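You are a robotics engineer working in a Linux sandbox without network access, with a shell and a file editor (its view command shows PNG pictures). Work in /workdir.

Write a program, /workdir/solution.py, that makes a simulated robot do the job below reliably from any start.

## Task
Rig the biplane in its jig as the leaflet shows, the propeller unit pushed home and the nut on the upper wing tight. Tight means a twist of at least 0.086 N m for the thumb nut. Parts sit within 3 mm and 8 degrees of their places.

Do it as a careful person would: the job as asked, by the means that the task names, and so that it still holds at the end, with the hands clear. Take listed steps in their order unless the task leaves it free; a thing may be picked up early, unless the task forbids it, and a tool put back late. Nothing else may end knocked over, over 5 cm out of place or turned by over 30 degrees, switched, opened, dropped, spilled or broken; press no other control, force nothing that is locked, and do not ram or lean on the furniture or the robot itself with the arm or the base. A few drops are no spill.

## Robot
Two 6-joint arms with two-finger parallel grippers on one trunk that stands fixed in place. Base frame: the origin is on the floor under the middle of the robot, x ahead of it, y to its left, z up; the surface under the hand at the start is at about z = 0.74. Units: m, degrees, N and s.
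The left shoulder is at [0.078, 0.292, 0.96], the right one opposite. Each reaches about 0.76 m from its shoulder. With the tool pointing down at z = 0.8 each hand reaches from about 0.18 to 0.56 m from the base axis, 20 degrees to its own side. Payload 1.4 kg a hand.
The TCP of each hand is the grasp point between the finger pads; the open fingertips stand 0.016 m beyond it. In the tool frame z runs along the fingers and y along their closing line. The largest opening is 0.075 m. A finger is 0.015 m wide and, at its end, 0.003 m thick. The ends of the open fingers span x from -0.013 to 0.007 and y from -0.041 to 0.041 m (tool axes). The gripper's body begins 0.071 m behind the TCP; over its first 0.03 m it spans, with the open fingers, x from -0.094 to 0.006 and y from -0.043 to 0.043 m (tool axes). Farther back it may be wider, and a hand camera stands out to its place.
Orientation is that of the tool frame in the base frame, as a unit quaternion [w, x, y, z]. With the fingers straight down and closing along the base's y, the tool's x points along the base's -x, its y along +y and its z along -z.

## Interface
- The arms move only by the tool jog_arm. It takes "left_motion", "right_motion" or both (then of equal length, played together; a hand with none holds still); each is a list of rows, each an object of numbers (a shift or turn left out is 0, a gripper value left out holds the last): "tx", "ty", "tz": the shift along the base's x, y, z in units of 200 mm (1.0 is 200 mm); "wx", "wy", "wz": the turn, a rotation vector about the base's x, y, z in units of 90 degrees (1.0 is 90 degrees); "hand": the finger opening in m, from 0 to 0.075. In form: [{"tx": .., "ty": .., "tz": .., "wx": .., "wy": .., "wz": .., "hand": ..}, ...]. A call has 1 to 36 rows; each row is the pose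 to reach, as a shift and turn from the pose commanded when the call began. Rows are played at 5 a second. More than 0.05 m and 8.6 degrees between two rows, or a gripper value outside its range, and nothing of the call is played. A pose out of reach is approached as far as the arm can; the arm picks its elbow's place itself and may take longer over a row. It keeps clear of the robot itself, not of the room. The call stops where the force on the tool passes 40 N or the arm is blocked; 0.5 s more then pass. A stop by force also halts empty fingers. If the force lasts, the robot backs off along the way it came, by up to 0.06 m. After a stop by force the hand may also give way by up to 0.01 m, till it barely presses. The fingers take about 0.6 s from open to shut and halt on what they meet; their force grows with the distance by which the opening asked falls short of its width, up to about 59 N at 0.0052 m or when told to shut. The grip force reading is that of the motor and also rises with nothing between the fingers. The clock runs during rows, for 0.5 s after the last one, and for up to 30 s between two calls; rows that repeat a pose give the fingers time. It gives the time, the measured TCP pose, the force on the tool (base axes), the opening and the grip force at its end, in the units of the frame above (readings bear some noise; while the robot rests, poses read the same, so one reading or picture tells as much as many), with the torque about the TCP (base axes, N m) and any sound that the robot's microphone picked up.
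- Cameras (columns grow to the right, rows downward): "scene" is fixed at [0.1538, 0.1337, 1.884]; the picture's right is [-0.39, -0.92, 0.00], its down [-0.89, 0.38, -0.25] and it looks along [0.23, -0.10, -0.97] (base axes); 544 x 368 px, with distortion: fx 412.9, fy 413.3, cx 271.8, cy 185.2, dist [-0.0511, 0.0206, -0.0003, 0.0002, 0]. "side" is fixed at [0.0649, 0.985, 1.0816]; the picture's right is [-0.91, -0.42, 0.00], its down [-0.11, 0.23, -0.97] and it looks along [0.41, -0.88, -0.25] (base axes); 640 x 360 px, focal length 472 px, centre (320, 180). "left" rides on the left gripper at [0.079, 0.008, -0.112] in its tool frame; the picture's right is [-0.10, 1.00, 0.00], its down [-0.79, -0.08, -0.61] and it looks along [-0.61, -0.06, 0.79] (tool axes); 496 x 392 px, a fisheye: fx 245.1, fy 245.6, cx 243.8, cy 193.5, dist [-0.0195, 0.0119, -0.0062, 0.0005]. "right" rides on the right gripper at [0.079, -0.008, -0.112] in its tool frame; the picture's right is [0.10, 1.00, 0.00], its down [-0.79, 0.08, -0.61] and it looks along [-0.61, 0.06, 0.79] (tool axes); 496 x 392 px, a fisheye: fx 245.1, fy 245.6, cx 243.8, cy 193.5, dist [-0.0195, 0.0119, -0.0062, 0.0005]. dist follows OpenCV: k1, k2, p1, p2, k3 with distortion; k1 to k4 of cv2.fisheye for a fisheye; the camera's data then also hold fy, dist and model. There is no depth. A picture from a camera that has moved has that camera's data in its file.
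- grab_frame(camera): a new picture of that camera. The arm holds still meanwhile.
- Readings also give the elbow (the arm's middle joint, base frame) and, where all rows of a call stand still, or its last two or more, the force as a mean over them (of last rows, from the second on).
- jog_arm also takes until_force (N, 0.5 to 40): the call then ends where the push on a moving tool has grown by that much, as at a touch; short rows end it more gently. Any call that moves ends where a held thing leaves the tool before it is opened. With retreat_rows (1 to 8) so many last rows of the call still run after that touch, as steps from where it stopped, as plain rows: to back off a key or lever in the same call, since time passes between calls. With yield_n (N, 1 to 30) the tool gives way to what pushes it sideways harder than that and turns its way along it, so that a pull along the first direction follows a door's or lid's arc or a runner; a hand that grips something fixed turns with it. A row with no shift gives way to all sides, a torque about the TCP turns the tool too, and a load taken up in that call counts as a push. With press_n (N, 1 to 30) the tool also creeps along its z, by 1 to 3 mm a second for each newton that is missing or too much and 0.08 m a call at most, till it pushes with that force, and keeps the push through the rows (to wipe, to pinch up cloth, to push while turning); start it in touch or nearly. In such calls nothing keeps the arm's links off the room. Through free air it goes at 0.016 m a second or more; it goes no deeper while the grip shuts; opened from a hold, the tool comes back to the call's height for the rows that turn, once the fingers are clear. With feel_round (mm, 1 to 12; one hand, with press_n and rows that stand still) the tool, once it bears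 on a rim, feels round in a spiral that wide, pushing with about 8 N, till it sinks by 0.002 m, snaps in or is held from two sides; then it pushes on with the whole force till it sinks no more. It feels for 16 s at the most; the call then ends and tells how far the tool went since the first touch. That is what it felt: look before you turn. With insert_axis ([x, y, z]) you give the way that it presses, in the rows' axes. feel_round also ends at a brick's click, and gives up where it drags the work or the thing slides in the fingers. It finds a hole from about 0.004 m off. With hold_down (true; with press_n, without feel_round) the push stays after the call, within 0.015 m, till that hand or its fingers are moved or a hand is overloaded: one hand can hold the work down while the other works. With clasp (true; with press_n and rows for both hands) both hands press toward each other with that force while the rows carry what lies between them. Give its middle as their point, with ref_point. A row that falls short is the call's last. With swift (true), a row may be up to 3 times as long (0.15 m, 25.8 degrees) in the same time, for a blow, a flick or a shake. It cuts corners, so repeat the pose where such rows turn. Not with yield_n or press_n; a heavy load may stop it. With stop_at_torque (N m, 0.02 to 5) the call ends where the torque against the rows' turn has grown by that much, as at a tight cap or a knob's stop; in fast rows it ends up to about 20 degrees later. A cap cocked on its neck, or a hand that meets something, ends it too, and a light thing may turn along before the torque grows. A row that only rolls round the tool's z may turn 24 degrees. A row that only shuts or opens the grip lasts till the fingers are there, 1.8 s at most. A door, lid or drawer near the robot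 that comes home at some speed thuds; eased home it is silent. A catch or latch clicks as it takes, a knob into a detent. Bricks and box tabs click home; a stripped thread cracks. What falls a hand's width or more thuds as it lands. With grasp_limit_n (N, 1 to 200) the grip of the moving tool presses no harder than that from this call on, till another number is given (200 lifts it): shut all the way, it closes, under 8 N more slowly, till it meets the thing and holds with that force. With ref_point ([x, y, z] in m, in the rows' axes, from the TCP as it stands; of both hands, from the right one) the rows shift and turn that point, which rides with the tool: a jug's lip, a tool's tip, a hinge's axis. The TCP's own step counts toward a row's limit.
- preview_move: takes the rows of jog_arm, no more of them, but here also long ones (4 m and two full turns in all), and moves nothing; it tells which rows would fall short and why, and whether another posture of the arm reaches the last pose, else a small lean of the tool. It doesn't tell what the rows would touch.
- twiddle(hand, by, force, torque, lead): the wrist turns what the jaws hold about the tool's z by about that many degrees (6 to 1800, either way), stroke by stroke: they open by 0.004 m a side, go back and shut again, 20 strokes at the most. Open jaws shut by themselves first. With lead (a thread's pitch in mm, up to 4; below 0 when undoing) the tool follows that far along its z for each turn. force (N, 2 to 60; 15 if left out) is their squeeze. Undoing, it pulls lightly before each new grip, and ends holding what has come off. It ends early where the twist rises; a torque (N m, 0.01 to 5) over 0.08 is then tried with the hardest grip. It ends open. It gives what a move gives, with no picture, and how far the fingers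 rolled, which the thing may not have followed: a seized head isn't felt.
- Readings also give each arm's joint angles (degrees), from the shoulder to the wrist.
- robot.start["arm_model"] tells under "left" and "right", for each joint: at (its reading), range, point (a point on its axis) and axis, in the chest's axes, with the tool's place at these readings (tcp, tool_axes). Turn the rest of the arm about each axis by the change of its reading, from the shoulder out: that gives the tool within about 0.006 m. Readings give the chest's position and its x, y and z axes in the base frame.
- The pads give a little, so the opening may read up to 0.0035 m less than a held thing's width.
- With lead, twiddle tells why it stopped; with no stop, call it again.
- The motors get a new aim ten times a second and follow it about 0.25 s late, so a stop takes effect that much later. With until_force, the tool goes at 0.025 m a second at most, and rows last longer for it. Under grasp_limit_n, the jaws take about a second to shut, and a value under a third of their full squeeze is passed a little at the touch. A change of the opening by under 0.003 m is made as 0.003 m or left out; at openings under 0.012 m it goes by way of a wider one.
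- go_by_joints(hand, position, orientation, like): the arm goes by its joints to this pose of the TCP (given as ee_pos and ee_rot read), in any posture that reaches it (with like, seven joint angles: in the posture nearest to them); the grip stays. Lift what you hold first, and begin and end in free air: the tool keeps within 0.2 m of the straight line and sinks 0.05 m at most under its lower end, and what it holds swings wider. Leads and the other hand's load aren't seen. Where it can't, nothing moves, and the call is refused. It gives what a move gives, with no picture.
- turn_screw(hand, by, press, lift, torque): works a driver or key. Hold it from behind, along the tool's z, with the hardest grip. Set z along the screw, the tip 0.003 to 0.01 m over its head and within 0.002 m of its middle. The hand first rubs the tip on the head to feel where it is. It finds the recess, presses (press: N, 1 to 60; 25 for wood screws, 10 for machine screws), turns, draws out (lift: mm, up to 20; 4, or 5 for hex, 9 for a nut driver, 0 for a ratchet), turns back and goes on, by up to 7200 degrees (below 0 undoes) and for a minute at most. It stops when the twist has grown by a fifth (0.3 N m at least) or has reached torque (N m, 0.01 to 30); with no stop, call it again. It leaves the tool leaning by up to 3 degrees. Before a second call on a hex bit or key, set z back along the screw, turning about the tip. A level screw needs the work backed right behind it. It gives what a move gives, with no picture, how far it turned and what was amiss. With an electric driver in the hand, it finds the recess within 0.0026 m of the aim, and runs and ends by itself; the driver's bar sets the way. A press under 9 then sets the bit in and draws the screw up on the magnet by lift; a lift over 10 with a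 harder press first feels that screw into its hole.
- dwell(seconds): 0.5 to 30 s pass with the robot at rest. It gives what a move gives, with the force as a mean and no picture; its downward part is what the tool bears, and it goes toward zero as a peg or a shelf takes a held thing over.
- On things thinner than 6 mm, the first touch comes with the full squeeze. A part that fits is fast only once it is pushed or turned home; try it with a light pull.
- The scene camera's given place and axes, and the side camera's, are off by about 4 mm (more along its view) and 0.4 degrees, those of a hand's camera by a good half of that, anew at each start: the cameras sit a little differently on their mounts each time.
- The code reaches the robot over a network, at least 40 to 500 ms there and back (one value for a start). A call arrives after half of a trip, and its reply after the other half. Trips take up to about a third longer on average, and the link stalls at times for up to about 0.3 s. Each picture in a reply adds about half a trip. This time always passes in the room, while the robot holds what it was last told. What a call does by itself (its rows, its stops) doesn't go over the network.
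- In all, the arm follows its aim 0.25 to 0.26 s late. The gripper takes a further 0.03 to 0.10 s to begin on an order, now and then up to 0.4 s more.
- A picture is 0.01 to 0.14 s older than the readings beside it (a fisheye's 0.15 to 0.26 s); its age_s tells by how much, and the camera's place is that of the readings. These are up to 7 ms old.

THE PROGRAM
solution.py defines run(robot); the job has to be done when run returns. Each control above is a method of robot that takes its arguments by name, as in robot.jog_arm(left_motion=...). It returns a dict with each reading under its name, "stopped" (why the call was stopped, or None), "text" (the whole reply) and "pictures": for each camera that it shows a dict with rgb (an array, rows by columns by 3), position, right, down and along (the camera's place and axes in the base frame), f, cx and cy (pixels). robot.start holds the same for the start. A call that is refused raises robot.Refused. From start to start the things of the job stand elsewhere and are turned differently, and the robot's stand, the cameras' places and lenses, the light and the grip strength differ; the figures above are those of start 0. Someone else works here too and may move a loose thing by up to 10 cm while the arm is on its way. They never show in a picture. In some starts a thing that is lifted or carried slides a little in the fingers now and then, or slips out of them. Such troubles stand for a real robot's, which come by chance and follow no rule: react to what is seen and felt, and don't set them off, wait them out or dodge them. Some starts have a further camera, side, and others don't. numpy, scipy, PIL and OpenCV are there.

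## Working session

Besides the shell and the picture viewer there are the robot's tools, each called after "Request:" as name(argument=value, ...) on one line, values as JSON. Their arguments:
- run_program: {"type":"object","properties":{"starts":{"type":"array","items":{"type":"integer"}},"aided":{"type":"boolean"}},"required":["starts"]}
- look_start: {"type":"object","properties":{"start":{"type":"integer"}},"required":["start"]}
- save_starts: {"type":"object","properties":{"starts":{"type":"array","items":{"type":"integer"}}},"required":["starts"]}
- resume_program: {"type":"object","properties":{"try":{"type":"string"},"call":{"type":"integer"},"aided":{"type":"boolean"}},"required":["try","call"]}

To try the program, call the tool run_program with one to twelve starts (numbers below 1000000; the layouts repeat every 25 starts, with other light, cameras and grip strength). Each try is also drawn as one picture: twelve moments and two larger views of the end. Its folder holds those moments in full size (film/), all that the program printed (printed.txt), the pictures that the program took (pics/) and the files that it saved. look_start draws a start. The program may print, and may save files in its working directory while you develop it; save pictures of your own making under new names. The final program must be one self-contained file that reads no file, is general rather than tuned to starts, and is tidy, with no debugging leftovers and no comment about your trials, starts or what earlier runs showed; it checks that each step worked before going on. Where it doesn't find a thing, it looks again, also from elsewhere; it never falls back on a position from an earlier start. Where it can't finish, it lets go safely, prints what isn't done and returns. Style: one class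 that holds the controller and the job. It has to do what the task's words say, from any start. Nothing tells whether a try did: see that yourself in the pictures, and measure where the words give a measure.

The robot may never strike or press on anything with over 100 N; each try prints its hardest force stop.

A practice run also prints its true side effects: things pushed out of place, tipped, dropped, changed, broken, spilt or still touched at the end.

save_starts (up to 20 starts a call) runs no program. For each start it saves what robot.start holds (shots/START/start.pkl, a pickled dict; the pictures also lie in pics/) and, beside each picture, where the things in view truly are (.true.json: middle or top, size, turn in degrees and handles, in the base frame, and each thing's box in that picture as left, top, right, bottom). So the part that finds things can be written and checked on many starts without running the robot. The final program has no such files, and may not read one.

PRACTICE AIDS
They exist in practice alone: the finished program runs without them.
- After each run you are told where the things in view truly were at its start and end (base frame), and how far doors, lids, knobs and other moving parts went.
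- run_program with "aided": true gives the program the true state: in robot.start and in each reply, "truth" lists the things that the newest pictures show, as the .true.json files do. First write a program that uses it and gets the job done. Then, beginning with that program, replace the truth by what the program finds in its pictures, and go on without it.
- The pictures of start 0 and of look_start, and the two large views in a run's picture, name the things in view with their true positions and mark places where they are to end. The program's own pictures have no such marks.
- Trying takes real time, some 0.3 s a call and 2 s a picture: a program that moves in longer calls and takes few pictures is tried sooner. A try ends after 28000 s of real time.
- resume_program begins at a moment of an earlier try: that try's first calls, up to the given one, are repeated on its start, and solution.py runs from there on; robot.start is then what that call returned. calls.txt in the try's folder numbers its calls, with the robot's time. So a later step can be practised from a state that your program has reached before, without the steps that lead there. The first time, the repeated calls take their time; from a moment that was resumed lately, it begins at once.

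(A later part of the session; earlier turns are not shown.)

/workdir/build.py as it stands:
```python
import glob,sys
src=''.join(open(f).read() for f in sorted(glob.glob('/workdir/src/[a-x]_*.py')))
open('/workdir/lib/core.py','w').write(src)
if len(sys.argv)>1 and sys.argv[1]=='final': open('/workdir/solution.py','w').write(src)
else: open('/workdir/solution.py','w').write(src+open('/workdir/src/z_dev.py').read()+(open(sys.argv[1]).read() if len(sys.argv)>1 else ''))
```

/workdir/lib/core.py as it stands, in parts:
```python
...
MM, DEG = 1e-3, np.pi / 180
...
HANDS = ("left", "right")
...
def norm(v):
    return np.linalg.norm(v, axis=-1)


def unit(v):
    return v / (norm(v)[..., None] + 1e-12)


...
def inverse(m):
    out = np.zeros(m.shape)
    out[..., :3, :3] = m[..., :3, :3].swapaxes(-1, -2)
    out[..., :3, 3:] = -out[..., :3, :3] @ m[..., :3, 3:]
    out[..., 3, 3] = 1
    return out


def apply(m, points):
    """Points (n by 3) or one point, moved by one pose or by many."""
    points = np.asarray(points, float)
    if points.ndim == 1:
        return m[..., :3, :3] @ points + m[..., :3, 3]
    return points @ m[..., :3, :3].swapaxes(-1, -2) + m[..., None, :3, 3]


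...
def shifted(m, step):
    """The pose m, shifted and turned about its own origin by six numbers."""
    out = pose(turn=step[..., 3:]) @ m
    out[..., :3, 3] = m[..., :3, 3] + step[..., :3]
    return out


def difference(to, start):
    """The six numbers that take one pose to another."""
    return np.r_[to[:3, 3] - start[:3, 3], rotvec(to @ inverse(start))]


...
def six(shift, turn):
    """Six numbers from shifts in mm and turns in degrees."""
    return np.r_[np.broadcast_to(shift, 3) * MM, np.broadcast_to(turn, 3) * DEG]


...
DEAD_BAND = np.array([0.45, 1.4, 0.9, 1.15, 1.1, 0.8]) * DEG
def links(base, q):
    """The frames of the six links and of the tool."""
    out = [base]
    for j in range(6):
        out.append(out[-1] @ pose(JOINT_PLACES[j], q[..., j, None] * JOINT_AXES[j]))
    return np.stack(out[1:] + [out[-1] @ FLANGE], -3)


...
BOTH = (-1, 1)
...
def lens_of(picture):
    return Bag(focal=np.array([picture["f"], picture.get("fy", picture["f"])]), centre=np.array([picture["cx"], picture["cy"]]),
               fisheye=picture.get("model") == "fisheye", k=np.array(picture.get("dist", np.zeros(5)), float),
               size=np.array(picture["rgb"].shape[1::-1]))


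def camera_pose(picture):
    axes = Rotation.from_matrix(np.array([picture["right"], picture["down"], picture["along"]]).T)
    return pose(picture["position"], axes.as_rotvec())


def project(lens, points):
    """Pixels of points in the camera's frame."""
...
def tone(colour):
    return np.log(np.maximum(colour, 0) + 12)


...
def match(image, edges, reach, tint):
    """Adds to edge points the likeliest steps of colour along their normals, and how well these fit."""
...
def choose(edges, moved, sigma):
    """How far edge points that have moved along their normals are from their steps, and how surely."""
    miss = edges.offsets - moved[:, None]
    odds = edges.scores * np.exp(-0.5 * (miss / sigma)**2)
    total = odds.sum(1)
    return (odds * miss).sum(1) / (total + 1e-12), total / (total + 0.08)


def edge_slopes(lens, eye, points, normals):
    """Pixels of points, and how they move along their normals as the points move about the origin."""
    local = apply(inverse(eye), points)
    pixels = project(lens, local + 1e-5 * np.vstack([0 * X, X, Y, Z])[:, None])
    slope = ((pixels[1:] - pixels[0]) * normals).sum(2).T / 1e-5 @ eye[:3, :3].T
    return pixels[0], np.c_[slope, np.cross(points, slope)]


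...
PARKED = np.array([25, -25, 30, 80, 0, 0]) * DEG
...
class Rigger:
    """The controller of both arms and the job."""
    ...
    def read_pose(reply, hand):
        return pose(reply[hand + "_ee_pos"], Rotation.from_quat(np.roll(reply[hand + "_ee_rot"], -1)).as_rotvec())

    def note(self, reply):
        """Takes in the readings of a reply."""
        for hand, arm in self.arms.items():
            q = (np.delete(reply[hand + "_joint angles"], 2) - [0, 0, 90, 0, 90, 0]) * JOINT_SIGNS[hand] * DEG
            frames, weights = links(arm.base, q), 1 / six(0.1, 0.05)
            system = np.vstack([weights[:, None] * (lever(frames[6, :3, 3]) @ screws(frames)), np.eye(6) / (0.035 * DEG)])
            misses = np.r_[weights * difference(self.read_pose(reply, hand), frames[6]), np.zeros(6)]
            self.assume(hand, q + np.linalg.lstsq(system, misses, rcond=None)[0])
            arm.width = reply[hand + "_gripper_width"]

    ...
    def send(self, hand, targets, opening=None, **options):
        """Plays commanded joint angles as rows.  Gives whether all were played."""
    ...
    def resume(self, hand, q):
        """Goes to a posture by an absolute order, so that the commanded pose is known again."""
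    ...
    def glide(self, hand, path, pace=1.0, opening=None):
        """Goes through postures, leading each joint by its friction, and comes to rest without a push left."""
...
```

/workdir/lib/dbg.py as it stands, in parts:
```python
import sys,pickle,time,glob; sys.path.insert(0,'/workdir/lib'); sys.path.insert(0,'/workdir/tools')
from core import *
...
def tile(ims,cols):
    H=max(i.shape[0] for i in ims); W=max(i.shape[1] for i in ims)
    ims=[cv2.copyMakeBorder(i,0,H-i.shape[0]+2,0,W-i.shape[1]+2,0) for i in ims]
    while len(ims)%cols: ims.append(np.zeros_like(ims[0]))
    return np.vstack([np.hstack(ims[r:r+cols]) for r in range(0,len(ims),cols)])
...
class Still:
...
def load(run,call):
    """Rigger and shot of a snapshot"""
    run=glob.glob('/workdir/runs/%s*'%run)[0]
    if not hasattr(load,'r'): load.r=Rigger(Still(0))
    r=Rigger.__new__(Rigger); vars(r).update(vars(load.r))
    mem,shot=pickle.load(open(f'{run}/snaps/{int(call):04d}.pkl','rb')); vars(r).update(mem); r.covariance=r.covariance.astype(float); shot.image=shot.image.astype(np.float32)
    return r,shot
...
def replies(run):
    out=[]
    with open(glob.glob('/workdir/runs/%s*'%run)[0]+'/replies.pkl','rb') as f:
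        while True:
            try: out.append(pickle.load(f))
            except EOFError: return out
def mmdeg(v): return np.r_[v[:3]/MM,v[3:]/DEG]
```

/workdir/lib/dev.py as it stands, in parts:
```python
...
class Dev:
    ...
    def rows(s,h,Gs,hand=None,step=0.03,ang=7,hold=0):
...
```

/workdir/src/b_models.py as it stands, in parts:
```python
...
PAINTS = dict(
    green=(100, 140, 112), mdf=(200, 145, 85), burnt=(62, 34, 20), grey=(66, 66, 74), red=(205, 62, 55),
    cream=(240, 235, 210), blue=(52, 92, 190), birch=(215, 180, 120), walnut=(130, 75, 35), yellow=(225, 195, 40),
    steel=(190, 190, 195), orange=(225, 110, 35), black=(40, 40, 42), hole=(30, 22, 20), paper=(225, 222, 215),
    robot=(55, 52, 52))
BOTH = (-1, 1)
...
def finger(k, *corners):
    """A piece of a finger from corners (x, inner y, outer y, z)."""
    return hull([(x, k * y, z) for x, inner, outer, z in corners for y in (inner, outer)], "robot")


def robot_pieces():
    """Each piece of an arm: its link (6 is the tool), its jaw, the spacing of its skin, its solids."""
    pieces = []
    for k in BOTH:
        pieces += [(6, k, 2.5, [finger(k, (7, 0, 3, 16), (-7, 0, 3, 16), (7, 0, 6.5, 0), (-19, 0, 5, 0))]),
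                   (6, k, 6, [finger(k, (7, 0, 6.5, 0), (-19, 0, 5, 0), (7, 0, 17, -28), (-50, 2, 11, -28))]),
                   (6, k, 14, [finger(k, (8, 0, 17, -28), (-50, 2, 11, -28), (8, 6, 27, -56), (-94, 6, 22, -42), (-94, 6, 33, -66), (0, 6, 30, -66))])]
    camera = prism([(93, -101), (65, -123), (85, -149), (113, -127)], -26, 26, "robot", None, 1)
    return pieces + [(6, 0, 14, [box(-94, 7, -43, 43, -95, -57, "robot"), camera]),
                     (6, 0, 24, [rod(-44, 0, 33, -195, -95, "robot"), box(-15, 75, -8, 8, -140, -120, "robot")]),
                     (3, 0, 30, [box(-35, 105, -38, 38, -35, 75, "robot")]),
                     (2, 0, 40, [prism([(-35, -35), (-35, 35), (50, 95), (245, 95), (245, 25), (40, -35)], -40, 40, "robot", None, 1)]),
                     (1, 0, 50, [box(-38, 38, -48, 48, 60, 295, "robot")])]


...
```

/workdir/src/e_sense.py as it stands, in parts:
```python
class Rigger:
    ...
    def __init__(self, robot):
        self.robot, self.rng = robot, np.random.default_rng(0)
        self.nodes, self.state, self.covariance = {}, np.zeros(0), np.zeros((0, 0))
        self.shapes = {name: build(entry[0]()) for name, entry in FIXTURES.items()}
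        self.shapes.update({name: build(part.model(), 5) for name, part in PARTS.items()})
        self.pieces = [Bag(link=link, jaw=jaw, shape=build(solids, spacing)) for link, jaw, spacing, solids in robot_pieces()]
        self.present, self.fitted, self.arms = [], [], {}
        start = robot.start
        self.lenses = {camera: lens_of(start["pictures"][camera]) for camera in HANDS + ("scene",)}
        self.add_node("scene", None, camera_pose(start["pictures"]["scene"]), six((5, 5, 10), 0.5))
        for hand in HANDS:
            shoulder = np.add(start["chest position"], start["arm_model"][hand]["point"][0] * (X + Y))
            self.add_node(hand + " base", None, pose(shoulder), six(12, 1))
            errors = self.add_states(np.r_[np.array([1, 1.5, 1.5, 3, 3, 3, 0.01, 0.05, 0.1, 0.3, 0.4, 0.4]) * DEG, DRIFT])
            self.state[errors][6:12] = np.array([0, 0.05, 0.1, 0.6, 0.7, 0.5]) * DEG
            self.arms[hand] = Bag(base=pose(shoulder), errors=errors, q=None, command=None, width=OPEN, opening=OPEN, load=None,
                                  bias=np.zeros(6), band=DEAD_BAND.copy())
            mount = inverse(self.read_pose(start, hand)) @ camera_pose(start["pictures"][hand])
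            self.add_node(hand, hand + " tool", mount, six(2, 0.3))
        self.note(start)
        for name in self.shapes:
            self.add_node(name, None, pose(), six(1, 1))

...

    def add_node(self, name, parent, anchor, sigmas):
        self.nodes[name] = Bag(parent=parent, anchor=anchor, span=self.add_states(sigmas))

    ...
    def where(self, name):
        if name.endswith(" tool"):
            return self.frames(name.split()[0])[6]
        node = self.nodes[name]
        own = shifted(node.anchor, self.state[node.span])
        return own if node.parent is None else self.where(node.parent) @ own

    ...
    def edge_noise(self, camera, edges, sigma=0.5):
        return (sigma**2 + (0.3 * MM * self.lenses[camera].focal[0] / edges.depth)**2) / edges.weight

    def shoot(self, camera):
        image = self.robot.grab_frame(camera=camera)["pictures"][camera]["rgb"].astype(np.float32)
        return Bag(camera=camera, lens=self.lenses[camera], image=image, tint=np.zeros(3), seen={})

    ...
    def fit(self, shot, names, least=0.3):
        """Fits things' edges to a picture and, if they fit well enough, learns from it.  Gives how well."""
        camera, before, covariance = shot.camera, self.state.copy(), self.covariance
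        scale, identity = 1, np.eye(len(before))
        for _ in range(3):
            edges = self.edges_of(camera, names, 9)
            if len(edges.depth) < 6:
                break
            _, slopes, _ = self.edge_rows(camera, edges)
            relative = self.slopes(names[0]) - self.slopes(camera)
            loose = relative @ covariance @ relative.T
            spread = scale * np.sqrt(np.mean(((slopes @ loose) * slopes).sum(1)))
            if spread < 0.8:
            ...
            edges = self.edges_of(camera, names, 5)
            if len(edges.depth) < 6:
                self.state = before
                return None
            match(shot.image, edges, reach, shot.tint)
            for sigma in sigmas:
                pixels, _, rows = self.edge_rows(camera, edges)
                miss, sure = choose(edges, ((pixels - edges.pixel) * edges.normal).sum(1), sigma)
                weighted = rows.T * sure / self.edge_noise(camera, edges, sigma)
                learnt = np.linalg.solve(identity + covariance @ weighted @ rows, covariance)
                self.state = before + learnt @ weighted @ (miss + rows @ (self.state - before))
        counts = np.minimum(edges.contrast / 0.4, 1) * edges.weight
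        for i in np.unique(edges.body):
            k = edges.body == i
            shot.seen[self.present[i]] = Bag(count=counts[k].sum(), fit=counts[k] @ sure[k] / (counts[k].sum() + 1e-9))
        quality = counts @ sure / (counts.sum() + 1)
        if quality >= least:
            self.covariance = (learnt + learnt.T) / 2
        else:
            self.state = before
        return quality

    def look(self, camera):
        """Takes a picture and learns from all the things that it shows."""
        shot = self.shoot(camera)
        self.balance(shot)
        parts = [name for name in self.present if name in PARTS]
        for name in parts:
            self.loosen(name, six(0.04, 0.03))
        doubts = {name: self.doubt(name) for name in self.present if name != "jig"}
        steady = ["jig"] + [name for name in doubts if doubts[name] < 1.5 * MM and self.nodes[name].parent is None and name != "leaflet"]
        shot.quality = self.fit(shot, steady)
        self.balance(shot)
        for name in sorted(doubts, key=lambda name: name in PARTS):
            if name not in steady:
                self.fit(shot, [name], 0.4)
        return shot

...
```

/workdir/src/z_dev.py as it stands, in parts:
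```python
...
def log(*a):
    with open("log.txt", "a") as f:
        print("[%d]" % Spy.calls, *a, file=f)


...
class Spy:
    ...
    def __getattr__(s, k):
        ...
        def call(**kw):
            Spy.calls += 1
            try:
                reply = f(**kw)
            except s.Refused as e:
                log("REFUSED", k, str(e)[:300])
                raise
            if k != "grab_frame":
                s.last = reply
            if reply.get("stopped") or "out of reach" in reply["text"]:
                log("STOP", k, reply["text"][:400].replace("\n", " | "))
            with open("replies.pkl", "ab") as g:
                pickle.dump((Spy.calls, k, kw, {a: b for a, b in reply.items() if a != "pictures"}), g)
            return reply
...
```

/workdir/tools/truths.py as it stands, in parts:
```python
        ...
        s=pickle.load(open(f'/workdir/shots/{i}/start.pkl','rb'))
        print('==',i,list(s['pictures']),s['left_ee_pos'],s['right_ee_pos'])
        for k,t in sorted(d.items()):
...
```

View /workdir/v/a.png

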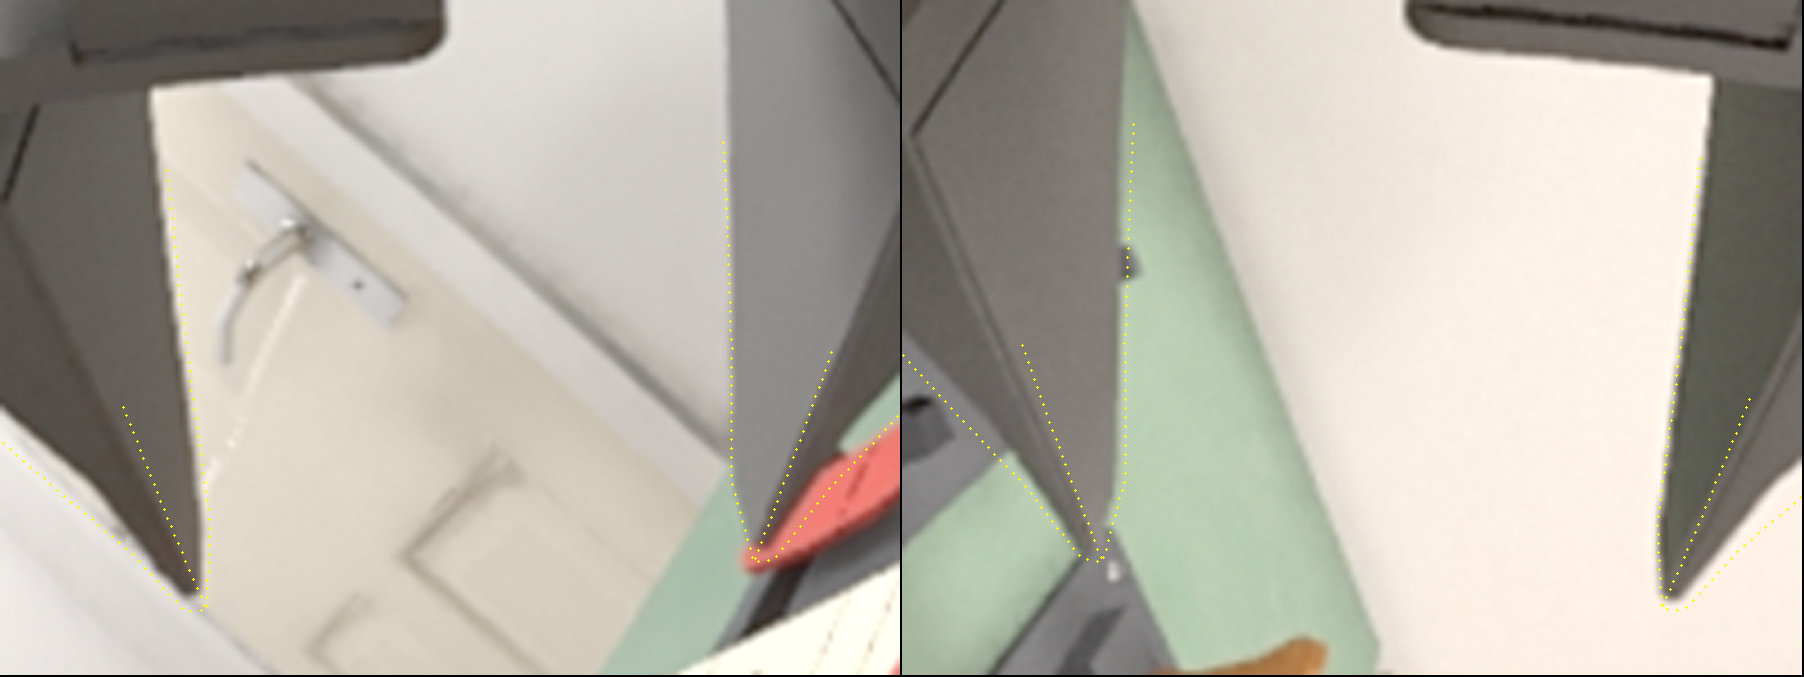

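```bash
cd /workdir && cat > /tmp/f2.py <<'EOF'
import sys; sys.path.insert(0,'/workdir/lib')
from dbg import *
from scipy.optimize import least_squares
# polylines in the jaw frame (x, y from the inner face, z)
inner=np.array([(-6,0,14),(-13,0,5),(-18,0.3,0),(-48,2,-25)],float); outer=np.array([(7,3,14),(7,5.5,-5),(7,12,-25),(7,25,-53)],float)
pics=[]
for i in list(range(28))+[50,51]:
    st=Still(i).start
    for h in HANDS:
        p=st['pictures'][h]; mount=inverse(Rigger.read_pose(st,h))@camera_pose(p)
        pics.append(Bag(img=p['rgb'].astype(np.float32),lens=lens_of(p),mount=mount,h=h,w=st[h+'_gripper_width'],e=np.zeros(6)))
print(np.array([mmdeg(difference(p.mount,pics[0].mount)) for p in pics[::2]]).std(0), {p.w for p in pics})
def pts(L,k,w,n=8):
    t=(np.arange(n)+.5)/n; P=np.vstack([a+t[:,None]*(b-a) for a,b in zip(L[:-1],L[1:])])*MM; D=np.repeat(np.diff(L,axis=0),n,0)*MM
    return (P+[0,w/2,0])*[1,k,1],D*[1,k,1]
def edges(p,lines,e):
    eye=inverse(shifted(p.mount,e)); U=[];N=[]
    for L,s in zip(lines,(1,-1)):
        for k in BOTH:
            P,D=pts(L,k,p.w); u=project(p.lens,apply(eye,P)); n=unit(project(p.lens,apply(eye,P+1e-3*D))-u)[:,::-1]*[-1,1]*s*k
            U.append(u);N.append(n)
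    return np.vstack(U),np.vstack(N)
lines=[inner.copy(),outer.copy()]
for it,(reach,sg) in enumerate(((8,3),(6,2),(4,1.2),(3,.8),(3,.6))):
    n0=24; H=np.zeros((n0+6*len(pics),)*2); g=np.zeros(len(H)); st=[]
    for i,p in enumerate(pics):
        u,n=edges(p,lines,p.e); E=Bag(pixel=u,normal=n,length=np.full(len(u),10.),sides=np.full((len(u),2,3),np.nan))
        inside=cv2.remap(p.img,(u+4*n)[:,None].astype(np.float32),None,1)[:,0]; other=cv2.remap(p.img,(u-4*n)[:,None].astype(np.float32),None,1)[:,0]
        if it==0 and i==0: print(inside.mean(),other.mean())
        E.sides[:,int(SIDE:=0)]=tone(np.array([85,82,82.])); match(p.img,E,reach,np.zeros(3)); m,w=choose(E,np.zeros(len(u)),sg)
        J=np.zeros((len(u),len(H)))
        for a in range(n0):
            L=np.array(lines); L.reshape(-1)[a]+=.01; J[:,a]=((edges(p,L,p.e)[0]-u)*n).sum(1)/.01
        for a in range(6):
            e=p.e.copy(); e[a]+=1e-5; J[:,n0+6*i+a]=((edges(p,lines,e)[0]-u)*n).sum(1)/1e-5
        st.append((np.sqrt((w*m*m).sum()/w.sum()),w.mean())); p.m,p.wt=m,w; w=w/sg**2; nz=np.flatnonzero(np.abs(J).sum(0)); J=J[:,nz]; H[np.ix_(nz,nz)]+=J.T@(J*w[:,None]); g[nz]+=J.T@(w*m)
    pri=np.r_[np.full(n0,1/1.5**2),np.tile(1/six(1.5,.2)**2,len(pics))]; x=np.r_[(np.array(lines)-[inner,outer]).ravel(),np.ravel([p.e for p in pics])]
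    d=np.linalg.solve(H+np.diag(pri),g-pri*x); lines=np.array(lines)+d[:n0].reshape(2,4,3)
    for i,p in enumerate(pics): p.e=p.e+d[n0+6*i:n0+6*i+6]
    print(np.mean(st,0))
print(lines.round(1).tolist()); E=np.array([mmdeg(p.e) for p in pics]); print(E[::2].mean(0),E[1::2].mean(0),E.std(0))
print((sum(p.m*p.wt for p in pics)/sum(p.wt for p in pics)).reshape(4,-1))
ims=[]
for p in pics[4:6]:
    x0,y0,x1,y1=130,140,370,330; s=3.5
    im=cv2.resize((np.clip(p.img[y0:y1,x0:x1,::-1]/255,0,1)**.6*255).astype(np.uint8),None,fx=s,fy=s,interpolation=cv2.INTER_CUBIC)
    for u in (edges(p,lines,p.e)[0]-[x0,y0]+.5)*s-.5: cv2.circle(im,tuple(np.int32(u)),1,(0,255,255),-1)
    ims.append(im[::-1,::-1])
cv2.imwrite('v/a.png',tile(ims,2))
EOF
python3 /tmp/f2.py
```

```text
[0.18 0.17 0.2  0.06 0.08 0.06] {0.075, 0.0749, 0.0751, 0.0752}
149.84695 52.664757
[1.49 0.78]
[0.89 0.76]
[0.59 0.71]
[0.46 0.67]
[0.36 0.65]
[[[-6.0, 0.2, 14.0], [-13.6, 0.2, 5.4], [-17.8, 0.1, -0.1], [-46.0, 2.4, -27.2]], [[6.7, 2.5, 13.9], [5.9, 7.3, -9.2], [6.4, 11.2, -21.1], [6.6, 24.5, -53.2]]]
[-0.17  0.22  0.4  -0.04  0.   -0.01] [ 0.19  0.3  -0.32 -0.06  0.    0.  ] [1.31 0.97 1.9  0.2  0.1  0.1 ]
[[ 0.04  0.03 -0.04 -0.06 -0.02 -0.02 -0.06 -0.08 -0.11 -0.09 -0.03 -0.01 -0.01 -0.02 -0.04 -0.06 -0.04 -0.1  -0.16 -0.22 -0.32 -0.36 -0.37 -0.35]
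 [ 0.02  0.01 -0.04 -0.02  0.   -0.02  0.02  0.   -0.01  0.01 -0.02  0.02  0.07  0.08  0.06  0.03  0.03  0.03 -0.08 -0.13 -0.14 -0.12 -0.18 -0.27]
 [-0.01  0.03 -0.03  0.05  0.06  0.05  0.1   0.09 -0.01 -0.25 -0.29 -0.3  -0.25 -0.2  -0.06  0.03  0.    0.   -0.02 -0.04 -0.07 -0.15 -0.16 -0.19]
 [ 0.04  0.06  0.06  0.07  0.06  0.06  0.11  0.1   0.06 -0.26 -0.32 -0.31 -0.24 -0.19 -0.12 -0.08  0.04  0.01 -0.03 -0.02  0.01 -0.07 -0.08 -0.23]]
```

```bash
cd /workdir && python3 - <<'EOF'
import re
p='src/b_models.py'; s=open(p).read()
s=s.replace('''[finger(k, (7, 0, 3, 16), (-7, 0, 3, 16), (7, 0, 6.5, 0), (-19, 0, 5, 0))]''','''[finger(k, (7, 0, 3, 16), (-6, 0, 3, 16), (7, 0, 5.8, 0), (-18.5, 0, 5, 0))]''')
s=s.replace('''[finger(k, (7, 0, 6.5, 0), (-19, 0, 5, 0), (7, 0, 17, -28), (-50, 2, 11, -28))]''','''[finger(k, (7, 0, 5.8, 0), (-18.5, 0, 5, 0), (7, 0, 14.5, -28), (-48, 2, 11, -28))]''')
s=s.replace('''(8, 0, 17, -28), (-50, 2, 11, -28), (8, 6, 27, -56)''','''(8, 0, 14.5, -28), (-48, 2, 11, -28), (8, 6, 27, -56)''')
s=s.replace('''def robot_pieces():''','''FINGER_RIMS = [[(-6, 0.2, 14), (-13.6, 0.2, 5.4), (-17.8, 0.1, 0), (-46, 2.4, -27.2)],
               [(6.6, 24.5, -53.2), (6.4, 11.2, -21.1), (5.9, 7.3, -9.2), (6.7, 2.5, 13.9)]]


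def robot_pieces():''')
s=s.replace("robot=(55, 52, 52)","robot=(80, 77, 77)")
open(p,'w').write(s)
p='src/e_sense.py'; s=open(p).read()
s=s.replace('''                weighted = rows.T * sure / self.edge_noise(camera, edges, sigma)
                learnt = np.linalg.solve(identity + covariance @ weighted @ rows, covariance)
                self.state = before + learnt @ weighted @ (miss + rows @ (self.state - before))
''','''                learnt = self.learn(before, rows, miss, sure / self.edge_noise(camera, edges, sigma))
''').replace("        scale, identity = 1, np.eye(len(before))\n","        scale = 1\n").replace("self.covariance = (learnt + learnt.T) / 2\n        else","self.covariance = learnt\n        else")
s=s.replace('''    def add_node(self''','''    def learn(self, before, rows, misses, weights):
        """A step of the filter's iterated update.  Gives the covariance that it would leave."""
        weighted = rows.T * weights
        learnt = np.linalg.solve(np.eye(len(before)) + self.covariance @ weighted @ rows, self.covariance)
        self.state = before + learnt @ weighted @ (misses + rows @ (self.state - before))
        return (learnt + learnt.T) / 2

    def add_node(self''',1)
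s=s.replace('''    def look(self, camera):''','''    def find_fingers(self, shot):
        """Learns how a hand's camera sits from where it sees the rims of the fingers."""
        hand, before = shot.camera, self.state.copy()
        rims = np.array(FINGER_RIMS) * MM + self.arms[hand].width / 2 * Y
        rims = np.concatenate([rims, rims[:, ::-1] * [1, -1, 1]])
        points = apply(self.where(hand + " tool"), np.linspace(rims[:, :-1], rims[:, 1:], 9).reshape(9, -1, 3))
        middles = (points[1:] + points[:-1]).reshape(-1, 3) / 2
        sides = np.tile([tone(np.array(PAINTS["robot"])), [np.nan] * 3], (len(middles), 1, 1))
        for reach, sigma in ((9, 3), (6, 2), (4, 1.2), (3, 0.8)):
            ways = np.diff(project(shot.lens, apply(inverse(self.where(hand)), points)), axis=0).reshape(-1, 2)
            normals = unit(ways)[:, ::-1] * [-1, 1]
            pixels, slopes = edge_slopes(shot.lens, self.where(hand), middles, normals)
            edges = match(shot.image, Bag(pixel=pixels, normal=normals, length=8 * norm(ways), sides=sides), reach, shot.tint)
            miss, sure = choose(edges, np.zeros(len(pixels)), sigma)
            learnt = self.learn(before, slopes @ (self.slopes(hand + " tool") - self.slopes(hand)), miss, sure / sigma**2)
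        self.covariance = learnt

    def look(self, camera):''')
s=s.replace("six(2, 0.3))\n        self.note","six(1.8, 0.22))\n        self.note")
open(p,'w').write(s)
EOF
cat > /tmp/tr2.py <<'EOF'

class Trial(Dev):
    def trial(self, resumed):
        rng=np.random.default_rng(1); D=[]
        for hand in HANDS:
            self.find_fingers(self.shoot(hand)); log(hand, mmdeg(self.state[self.nodes[hand].span]))
        for hand,sg in (("left",1),("right",-1)):
            arm=self.arms[hand]
            for q0 in (np.array([-25*sg,25,-25,65,10*sg,30*sg])*DEG, np.array([-5*sg,35,-45,60,-25*sg,-70*sg])*DEG):
                self.resume(hand,q0); self.glide(hand,[q0+rng.normal(size=6)*2*DEG]); log(self.where(hand+" tool")[:3,3])
                for i in range(50):
                    n=1 if i<34 else 2
                    way=np.where(np.abs(arm.q-q0)>2*DEG,np.sign(q0-arm.q),rng.choice([-1,1],6))*(rng.random(6)<.75)
                    amp=way*(DEAD_BAND+rng.uniform(-.1,2.0 if n==1 else .9,6)*DEG); q=arm.q.copy()
                    self.send(hand,[q+amp]*n+[q]); D.append((hand,n,q,amp,arm.q-q))
            self.resume(hand, PARKED*[sg,1,1,1,1,1])
        pickle.dump(D,open("pulse.pkl","wb"))
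EOF
python3 build.py /tmp/tr2.py
```

```text
(no output)
```

Request:
run_program(starts=[0,9])

```text
start 0: the program ran to its end; ended at 231 s after 212 calls; force stops 0; side effects: none; picture: runs/011_start0/film.png
truly, at the start (base frame, m): lower wing middle [0.395, 0.42, 0.76], turned -90.0 degrees; upper wing middle [0.477, 0.42, 0.757], turned -90.0 degrees; tailplane middle [0.557, 0.42, 0.756], turned -90.0 degrees; fuselage middle [0.513, 0.014, 0.779], turned 15.0 degrees; wing strut middle [0.537, -0.214, 0.775], turned -90.0 degrees; wing strut middle [0.537, -0.25, 0.775], turned -90.0 degrees; wing pylon middle [0.347, 0.034, 0.751], turned -166.0 degrees; tail fin middle [0.542, -0.286, 0.77], turned -90.0 degrees; propeller unit middle [0.411, -0.25, 0.771], turned -90.0 degrees; thumb nut middle [0.596, -0.044, 0.746], turned 96.0 degrees; mailing box lid flap middle [0.3, -0.431, 0.741], turned to 0.0 degrees (shut 90.0, open 0.0); mailing box lid middle [0.3, -0.523, 0.741], turned to 0.0 degrees (shut 90.0, open 0.0); mailing box left lid wing middle [0.191, -0.521, 0.741], turned to 0.0 degrees (shut 90.0, open 0.0); mailing box right lid wing middle [0.409, -0.521, 0.741], turned to 0.0 degrees (shut 90.0, open 0.0); mailing box back wall middle [0.3, -0.62, 0.741], turned to -0.0 degrees (shut 90.0, open 0.0); mailing box left back ear middle [0.181, -0.621, 0.741], turned to 0.0 degrees (shut 90.0, open 0.0)
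truly, at the end (base frame, m): lower wing middle [0.395, 0.42, 0.76], turned -90.0 degrees; upper wing middle [0.477, 0.42, 0.757], turned -90.0 degrees; tailplane middle [0.557, 0.42, 0.756], turned -90.0 degrees; fuselage middle [0.513, 0.014, 0.779], turned 15.0 degrees; wing strut middle [0.537, -0.214, 0.775], turned -90.0 degrees; wing strut middle [0.537, -0.25, 0.775], turned -90.0 degrees; wing pylon middle [0.347, 0.034, 0.751], turned -166.0 degrees; tail fin middle [0.542, -0.286, 0.77], turned -90.0 degrees; propeller unit middle [0.411, -0.25, 0.771], turned -90.0 degrees; thumb nut middle [0.596, -0.044, 0.746], turned 96.0 degrees; mailing box lid flap middle [0.3, -0.431, 0.741], turned to 0.0 degrees (shut 90.0, open 0.0); mailing box left lid wing middle [0.191, -0.521, 0.741], turned to 0.0 degrees (shut 90.0, open 0.0); mailing box lid middle [0.3, -0.523, 0.741], turned to 0.0 degrees (shut 90.0, open 0.0); mailing box left back ear middle [0.181, -0.621, 0.741], turned to 0.0 degrees (shut 90.0, open 0.0); mailing box right lid wing middle [0.409, -0.521, 0.741], turned to 0.0 degrees (shut 90.0, open 0.0); mailing box back wall middle [0.3, -0.62, 0.741], turned to -0.0 degrees (shut 90.0, open 0.0)
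truly, parts that move: mailing box lid flap turns from 90 (shut) to 0 (open) degrees: 0 at the start, 0 to 0 on the way, 0 at the end; mailing box lid turns from 90 (shut) to 0 (open) degrees: 0 at the start, 0 to 0 on the way, 0 at the end; mailing box left lid wing turns from 90 (shut) to 0 (open) degrees: 0 at the start, 0 to 0 on the way, 0 at the end; mailing box right lid wing turns from 90 (shut) to 0 (open) degrees: 0 at the start, 0 to 0 on the way, 0 at the end; mailing box back wall turns from 90 (shut) to 0 (open) degrees: -0 at the start, -0 to -0 on the way, -0 at the end; mailing box left back ear turns from 90 (shut) to 0 (open) degrees: 0 at the start, 0 to 0 on the way, 0 at the end

start 9: the program ran to its end; ended at 238 s after 212 calls; force stops 0; side effects: none; picture: runs/011_start9/film.png
truly, at the start (base frame, m): lower wing middle [0.395, 0.27, 0.76], turned -90.0 degrees; upper wing middle [0.477, 0.27, 0.757], turned -90.0 degrees; tailplane middle [0.557, 0.27, 0.756], turned -90.0 degrees; fuselage middle [0.547, 0.071, 0.775], turned -98.0 degrees; wing strut middle [0.537, -0.364, 0.775], turned -90.0 degrees; wing strut middle [0.537, -0.4, 0.775], turned -90.0 degrees; wing pylon middle [0.615, -0.305, 0.751], turned -146.0 degrees; tail fin middle [0.542, -0.436, 0.77], turned -90.0 degrees; propeller unit middle [0.411, -0.4, 0.771], turned -90.0 degrees; thumb nut middle [0.56, -0.174, 0.746], turned 9.0 degrees; mailing box lid flap middle [0.3, -0.581, 0.741], turned to 0.0 degrees (shut 90.0, open 0.0); mailing box left lid wing middle [0.191, -0.671, 0.741], turned to 0.0 degrees (shut 90.0, open 0.0); mailing box lid middle [0.3, -0.673, 0.741], turned to 0.0 degrees (shut 90.0, open 0.0); mailing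 box right lid wing middle [0.409, -0.671, 0.741], turned to 0.0 degrees (shut 90.0, open 0.0); mailing box left back ear middle [0.181, -0.771, 0.741], turned to 0.0 degrees (shut 90.0, open 0.0); mailing box back wall middle [0.3, -0.77, 0.741], turned to -0.0 degrees (shut 90.0, open 0.0)
truly, at the end (base frame, m): lower wing middle [0.395, 0.27, 0.76], turned -90.0 degrees; upper wing middle [0.477, 0.27, 0.757], turned -90.0 degrees; tailplane middle [0.557, 0.27, 0.756], turned -90.0 degrees; fuselage middle [0.547, 0.071, 0.775], turned -98.0 degrees; wing strut middle [0.537, -0.364, 0.775], turned -90.0 degrees; wing strut middle [0.537, -0.4, 0.775], turned -90.0 degrees; wing pylon middle [0.615, -0.305, 0.751], turned -146.0 degrees; tail fin middle [0.542, -0.436, 0.77], turned -90.0 degrees; propeller unit middle [0.411, -0.4, 0.771], turned -90.0 degrees; thumb nut middle [0.56, -0.174, 0.746], turned 9.0 degrees; mailing box lid flap middle [0.3, -0.581, 0.741], turned to 0.0 degrees (shut 90.0, open 0.0); mailing box left lid wing middle [0.191, -0.671, 0.741], turned to 0.0 degrees (shut 90.0, open 0.0); mailing box lid middle [0.3, -0.673, 0.741], turned to 0.0 degrees (shut 90.0, open 0.0)
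truly, parts that move: mailing box lid flap turns from 90 (shut) to 0 (open) degrees: 0 at the start, 0 to 0 on the way, 0 at the end; mailing box left lid wing turns from 90 (shut) to 0 (open) degrees: 0 at the start, 0 to 0 on the way, 0 at the end; mailing box lid turns from 90 (shut) to 0 (open) degrees: 0 at the start, 0 to 0 on the way, 0 at the end; mailing box right lid wing turns from 90 (shut) to 0 (open) degrees: 0 at the start, 0 to 0 on the way, 0 at the end; mailing box left back ear turns from 90 (shut) to 0 (open) degrees: 0 at the start, 0 to 0 on the way, 0 at the end; mailing box back wall turns from 90 (shut) to 0 (open) degrees: -0 at the start, -0 to -0 on the way, -0 at the end; pendant lamp rocker turns from -7 (shut) to 7 (open) degrees: 7 at the start, 7 to 7 on the way, 7 at the end; ceiling lamp rocker turns from -7 (shut) to 7 (open) degrees: 7 at the start, 7 to 7 on the way, 7 at the end
```

```bash
cd /workdir; cat runs/011_start0/log.txt; cat tools/plot.py | head -30; cat > /tmp/p1.py <<'EOF'
import sys; sys.path.insert(0,'/workdir/lib')
from dbg import *
ims=[]
for n in (1,2):
  for j in range(6):
    im=np.full((260,320,3),255,np.uint8); X_=lambda a:int(160+a*40); Y_=lambda d:int(130-d*110)
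    for a in range(-3,4): cv2.line(im,(X_(a),0),(X_(a),260),(220,220,220))
    for d in np.arange(-1,1.1,.2): cv2.line(im,(0,Y_(d)),(320,Y_(d)),(220,220,220) if abs(d)>.01 else (120,120,120))
    for k,run in enumerate(('011_start0','011_start9')):
        for h,m,q,amp,d in pickle.load(open(f'runs/{run}/pulse.pkl','rb')):
            if m==n: cv2.circle(im,(X_(amp[j]/DEG),Y_(d[j]/DEG)),2,[(255,0,0),(0,0,255),(0,160,0),(0,0,0)][2*k+(h=='right')],-1)
    cv2.putText(im,'j%d rows %d'%(j+1,n),(3,14),0,.5,(0,0,0)); ims.append(im)
cv2.imwrite('v/a.png',tile(ims,6))
EOF
python3 /tmp/p1.py
```

```text
[1] left [ 0.2   0.06  0.64 -0.06 -0.04  0.01]
[2] right [-2.09  0.24  3.01 -0.17 -0.07  0.09]
[4] [0.49 0.17 1.01]
[56] [0.57 0.16 1.08]
[109] [ 0.49 -0.18  1.  ]
[161] [ 0.59 -0.13  1.05]
[212] MARK end clock 231.0
import pickle,numpy as np,cv2,sys
sys.path.insert(0,'/workdir/lib')
from kin import *
def plot(xs,ys,title,W=290,H=230,xr=None,yr=None,line=False,cols=None):
    im=np.full((H,W,3),255,np.uint8); xs=np.asarray(xs);ys=np.asarray(ys); xr=xr or (xs.min(),xs.max()); yr=yr or (ys.min(),ys.max())
    px=lambda x,y:(int(30+(x-xr[0])/(xr[1]-xr[0]+1e-9)*(W-40)),int(H-20-(y-yr[0])/(yr[1]-yr[0]+1e-9)*(H-40)))
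    cv2.line(im,px(xr[0],0),px(xr[1],0),(200,200,200)); cv2.line(im,px(0,yr[0]),px(0,yr[1]),(200,200,200))
    for i,(x,y) in enumerate(zip(xs,ys)):
        cv2.circle(im,px(x,y),2,cols[i] if cols else (200,0,0),-1)
        if line and i: cv2.line(im,px(x,y),px(xs[i-1],ys[i-1]),(200,150,150))
    cv2.putText(im,'%s x%.2f..%.2f y%.2f..%.2f'%(title,*xr,*yr),(2,12),0,.36,(0,0,0)); return im
if __name__=='__main__':
    out=pickle.load(open('/workdir/runs/008_start16/out.pkl','rb')); rows=[]
    for tag in('pulse','step','back'):
        X=np.array([o[1] for o in out if o[0]==tag]);Y=np.array([o[2] for o in out if o[0]==tag]); c=[[(0,0,220) if x>0 else (200,0,0) for x in X[:,j]] for j in range(6)]
        rows.append(np.hstack([plot(np.abs(X[:,j]),Y[:,j]*np.sign(X[:,j]),tag+str(j+1),cols=c[j]) for j in range(6)]))
    out,st=pickle.load(open('/workdir/runs/007_start16/out.pkl','rb')); a=Arm(st,'right')
    X=np.degrees([o[2] for o in out if o[0]=='step'][2:]);Y=np.degrees([qest(a,'right',o[3])-o[1] for o in out if o[0]=='step'][2:])
    rows.append(np.hstack([plot(X[:,j],Y[:,j],'ramp'+str(j+1),line=True) for j in range(6)]))
    cv2.imwrite('/workdir/v/a.png',np.vstack(rows))
```

View /workdir/v/a.png

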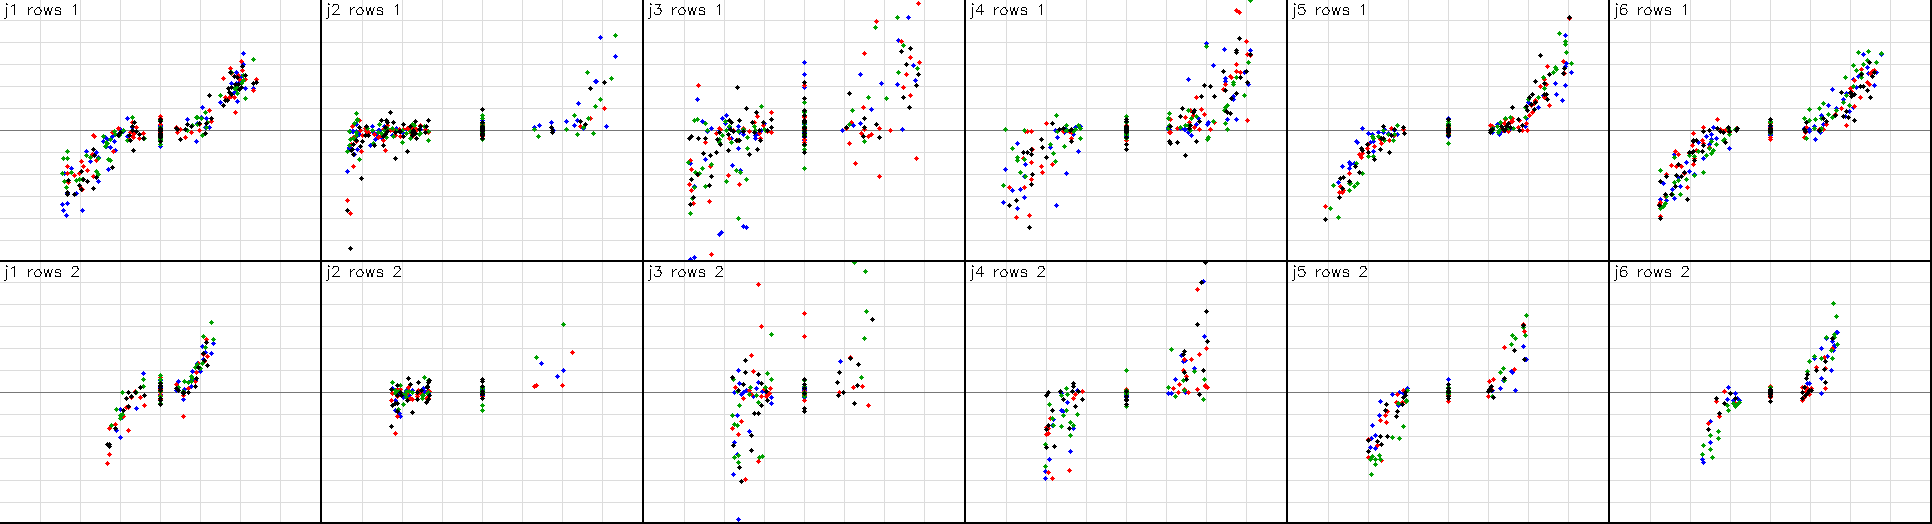

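```bash
cd /workdir && cat > /tmp/p2.py <<'EOF'
import sys; sys.path.insert(0,'/workdir/lib')
from dbg import *
R=replies('011_start0'); r=Rigger(Still(0))
for c,k,kw,rep in R[10:22]: print(c,rep['right_ee_pos'],rep['right_ee_rot'],rep['right_joint angles'],rep['right_wrist_force'],rep['right_torque'])
Q=[]
for c,k,kw,rep in R[5:100]:
    r.note(rep); Q.append(np.r_[r.arms['right'].q/DEG,links(r.arms['right'].base,r.arms['right'].q)[6,:3,3]/MM])
np.set_printoptions(precision=3); Q=np.array(Q); print(np.diff(Q,axis=0).std(0)/2**.5, Q[-10:].mean(0)-Q[:10].mean(0))
print(R[20][3]['text']); print(R[0][3])
import json; print(json.load(open('runs/011_start0/pics/001_left.json')))
D=pickle.load(open('runs/011_start0/pulse.pkl','rb'))
for h,m,q,amp,d in D[50:75]: print((amp/DEG).round(1),(d/DEG).round(2))
EOF
python3 /tmp/p2.py
```

```text
11 [0.285, -0.4213, 0.977] [-0.017, 0.009, 1.0, -0.002] [-23.8, 6.5, 0.0, 98.7, 76.3, 91.0, -22.8] [0.1, 0.9, -0.6] [-0.03, -0.02, 0.03]
12 [0.2849, -0.4214, 0.977] [-0.017, 0.009, 1.0, -0.002] [-23.8, 6.5, 0.0, 98.7, 76.3, 91.0, -22.8] [-0.1, 1.4, 0.0] [-0.04, 0.01, 0.01]
13 [0.2849, -0.4214, 0.977] [-0.017, 0.009, 1.0, -0.002] [-23.9, 6.5, 0.0, 98.7, 76.3, 91.0, -22.9] [-0.1, 0.2, 0.1] [0.03, 0.0, 0.01]
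14 [0.2849, -0.4214, 0.977] [-0.017, 0.009, 1.0, -0.002] [-23.9, 6.5, 0.0, 98.7, 76.3, 91.0, -22.9] [0.1, 0.5, -0.3] [-0.02, 0.02, 0.04]
15 [0.2849, -0.4214, 0.977] [-0.017, 0.009, 1.0, -0.002] [-23.8, 6.5, 0.0, 98.7, 76.3, 91.0, -22.8] [0.5, -0.1, -0.3] [0.01, -0.01, 0.0]
16 [0.2849, -0.4213, 0.977] [-0.017, 0.009, 1.0, -0.002] [-23.8, 6.5, 0.0, 98.7, 76.3, 91.0, -22.8] [0.2, 0.2, 0.1] [0.01, 0.0, -0.01]
17 [0.2849, -0.4214, 0.977] [-0.017, 0.009, 1.0, -0.002] [-23.9, 6.5, 0.0, 98.7, 76.3, 91.0, -22.9] [0.3, -0.7, 0.6] [-0.03, -0.01, 0.0]
18 [0.2849, -0.4214, 0.977] [-0.017, 0.009, 1.0, -0.002] [-23.8, 6.5, 0.0, 98.7, 76.3, 91.0, -22.8] [0.3, 0.4, -0.2] [-0.02, 0.0, -0.02]
19 [0.2849, -0.4214, 0.977] [-0.017, 0.009, 1.0, -0.002] [-23.8, 6.5, 0.0, 98.7, 76.3, 91.0, -22.8] [-0.5, 0.2, 0.5] [0.01, -0.01, -0.02]
20 [0.2849, -0.4214, 0.977] [-0.017, 0.009, 1.0, -0.002] [-23.8, 6.5, 0.0, 98.7, 76.3, 91.0, -22.8] [1.3, 0.1, -0.1] [0.01, 0.0, -0.02]
21 [0.2849, -0.4214, 0.977] [-0.017, 0.009, 1.0, -0.002] [-23.8, 6.5, 0.0, 98.7, 76.3, 91.0, -22.8] [-0.7, 0.0, 0.5] [0.02, 0.0, 0.02]
22 [0.2849, -0.4214, 0.977] [-0.017, 0.009, 1.0, -0.002] [-23.9, 6.5, 0.0, 98.7, 76.3, 91.0, -22.9] [-0.2, 0.2, -0.7] [0.01, 0.01, -0.03]
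[0.02  0.002 0.002 0.002 0.013 0.031 0.035 0.067 0.001] [-0.02  -0.001 -0.     0.     0.012 -0.017 -0.03  -0.058 -0.001]
clock: 20.4
left_ee_pos: [0.4848, 0.1643, 1.0158]
left_ee_rot: [0.196, 0.442, 0.868, 0.116]
left_wrist_force: [-0.2, 0.2, -1.3]
left_torque: [0.01, -0.01, 0.01]
left_gripper_width: 0.075
left_finger_force: 0.1
left_joint angles: [25.2, 26.3, 0.0, 66.9, 63.5, 102.3, -31.4]
left_elbow: [0.1839, 0.242, 1.197]
right_ee_pos: [0.2849, -0.4214, 0.977]
right_ee_rot: [-0.017, 0.009, 1.0, -0.002]
right_wrist_force: [-0.7, 0.0, 0.5]
right_torque: [0.02, 0.0, 0.02]
right_gripper_width: 0.075
right_finger_force: 0.1
right_joint angles: [-23.8, 6.5, 0.0, 98.7, 76.3, 91.0, -22.8]
right_elbow: [0.106, -0.32, 1.2218]
left joints allow a turn about the tool's z of: [80.0, -150.0]
chest position: [-0.0, 0.0001, 0.9599]
chest axes: [[1.0, 0.0, 0.0], [0.0, 1.0, 0.0], [0.0, 0.0, 1.0]]
{'stopped': None, 'text': 'taken', 'taken': ''}
{'position': [0.1977, 0.1975, 1.1337], 'right': [0.1095, 0.9939, 0.015], 'down': [0.776, -0.0948, 0.6237], 'along': [0.6213, -0.0566, -0.7816], 'f': 245.1, 'cx': 243.8, 'cy': 193.5, 'fy': 245.6, 'dist': [-0.0195, 0.0119, -0.0062, 0.0005], 'model': 'fisheye', 'age_s': 0.214}
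[-2.2 -0.  -0.   1.1  0.  -2.7] [-0.35 -0.02  0.02  0.02  0.02 -0.48]
[-0.9  3.3 -1.6 -0.   0.   2.2] [-0.01  0.67 -0.16 -0.01  0.01  0.49]
[-1.3  2.5 -0.  -0.   0.   2.7] [-0.15  0.01  0.    0.    0.01  0.52]
[-0.   2.8 -0.  -1.1  1.3 -2.4] [-0.02  0.44 -0.01  0.01 -0.04 -0.62]
[ 1.9 -2.8 -2.7 -2.6  2.9  1.6] [ 0.26 -0.14  0.27 -0.54  0.85  0.37]
[ 2.1 -3.1 -1.6 -2.5  2.8 -1. ] [ 0.38 -0.17 -0.37 -0.61  0.88 -0.17]
[-0.8 -2.  -1.1  2.  -2.4 -1.4] [ 0.11 -0.02 -0.    0.05 -0.31  0.02]
[-1.   0.  -2.1  2.5  1.4 -0. ] [ 0.01  0.02 -0.95  0.47 -0.   -0.04]
[-1.2  0.   0.   0.   0.  -0. ] [-0.06 -0.03  0.05 -0.06 -0.03 -0.  ]
[-2.4  2.4 -2.7 -0.   1.2 -1.2] [-0.74  0.08 -0.52  0.08  0.05 -0.1 ]
[ 2.1 -2.6 -1.9  0.   1.3 -1.7] [ 0.59 -0.    0.02 -0.07 -0.02 -0.26]
[ 0.  -0.  -0.   0.   2.   2.5] [ 0.03  0.02 -0.07  0.01  0.1   0.51]
[ 2.  -0.   1.4  1.6 -2.3 -0. ] [ 0.44 -0.02  0.06 -0.02 -0.3  -0.01]
[-0.  -3.2  0.  -1.5 -0.  -2.6] [-0.02 -0.01  0.39 -0.02 -0.01 -0.64]
[-1.1  3.1 -0.  -1.7  2.3  1.2] [-0.11  0.03  0.51 -0.69  0.21 -0.02]
[-2.3 -1.3  2.6  3.1 -2.1 -2.7] [-0.58 -0.02  1.02  0.41  0.01 -0.72]
[ 2.3 -1.8 -1.6  1.6  1.1 -2. ] [ 0.38 -0.01  0.03 -0.05 -0.02 -0.38]
[-1.1 -0.  -1.5  1.6  0.   0.9] [-0.19  0.04 -0.88  0.46 -0.02  0.02]
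[-1.  -3.4 -0.  -0.   2.4  2.6] [-0.03 -0.38  0.61 -0.01  0.31  0.4 ]
[ 0.  -0.  -0.  -2.5 -0.  -1.9] [ 0.02  0.02 -0.01 -0.42  0.02 -0.4 ]
[ 1.2  1.7 -1.4  2.   2.7  2.1] [ 0.03  0.07 -0.89  0.79  0.43  0.2 ]
[-0.  -0.   2.4 -3.1 -1.5  0. ] [ 0.03 -0.05  0.81 -0.66 -0.03  0.02]
[-2.4  1.8 -2.1 -0.  -1.3  2.2] [-0.67 -0.   -0.93  0.07 -0.01  0.39]
[ 0.   0.  -0.   0.   1.6  0. ] [-0.09  0.    0.01  0.01  0.01  0.04]
[-2.1 -0.   0.  -2.7 -2.3 -1.1] [-0.58  0.01 -0.02 -0.13 -0.11 -0.01]
```

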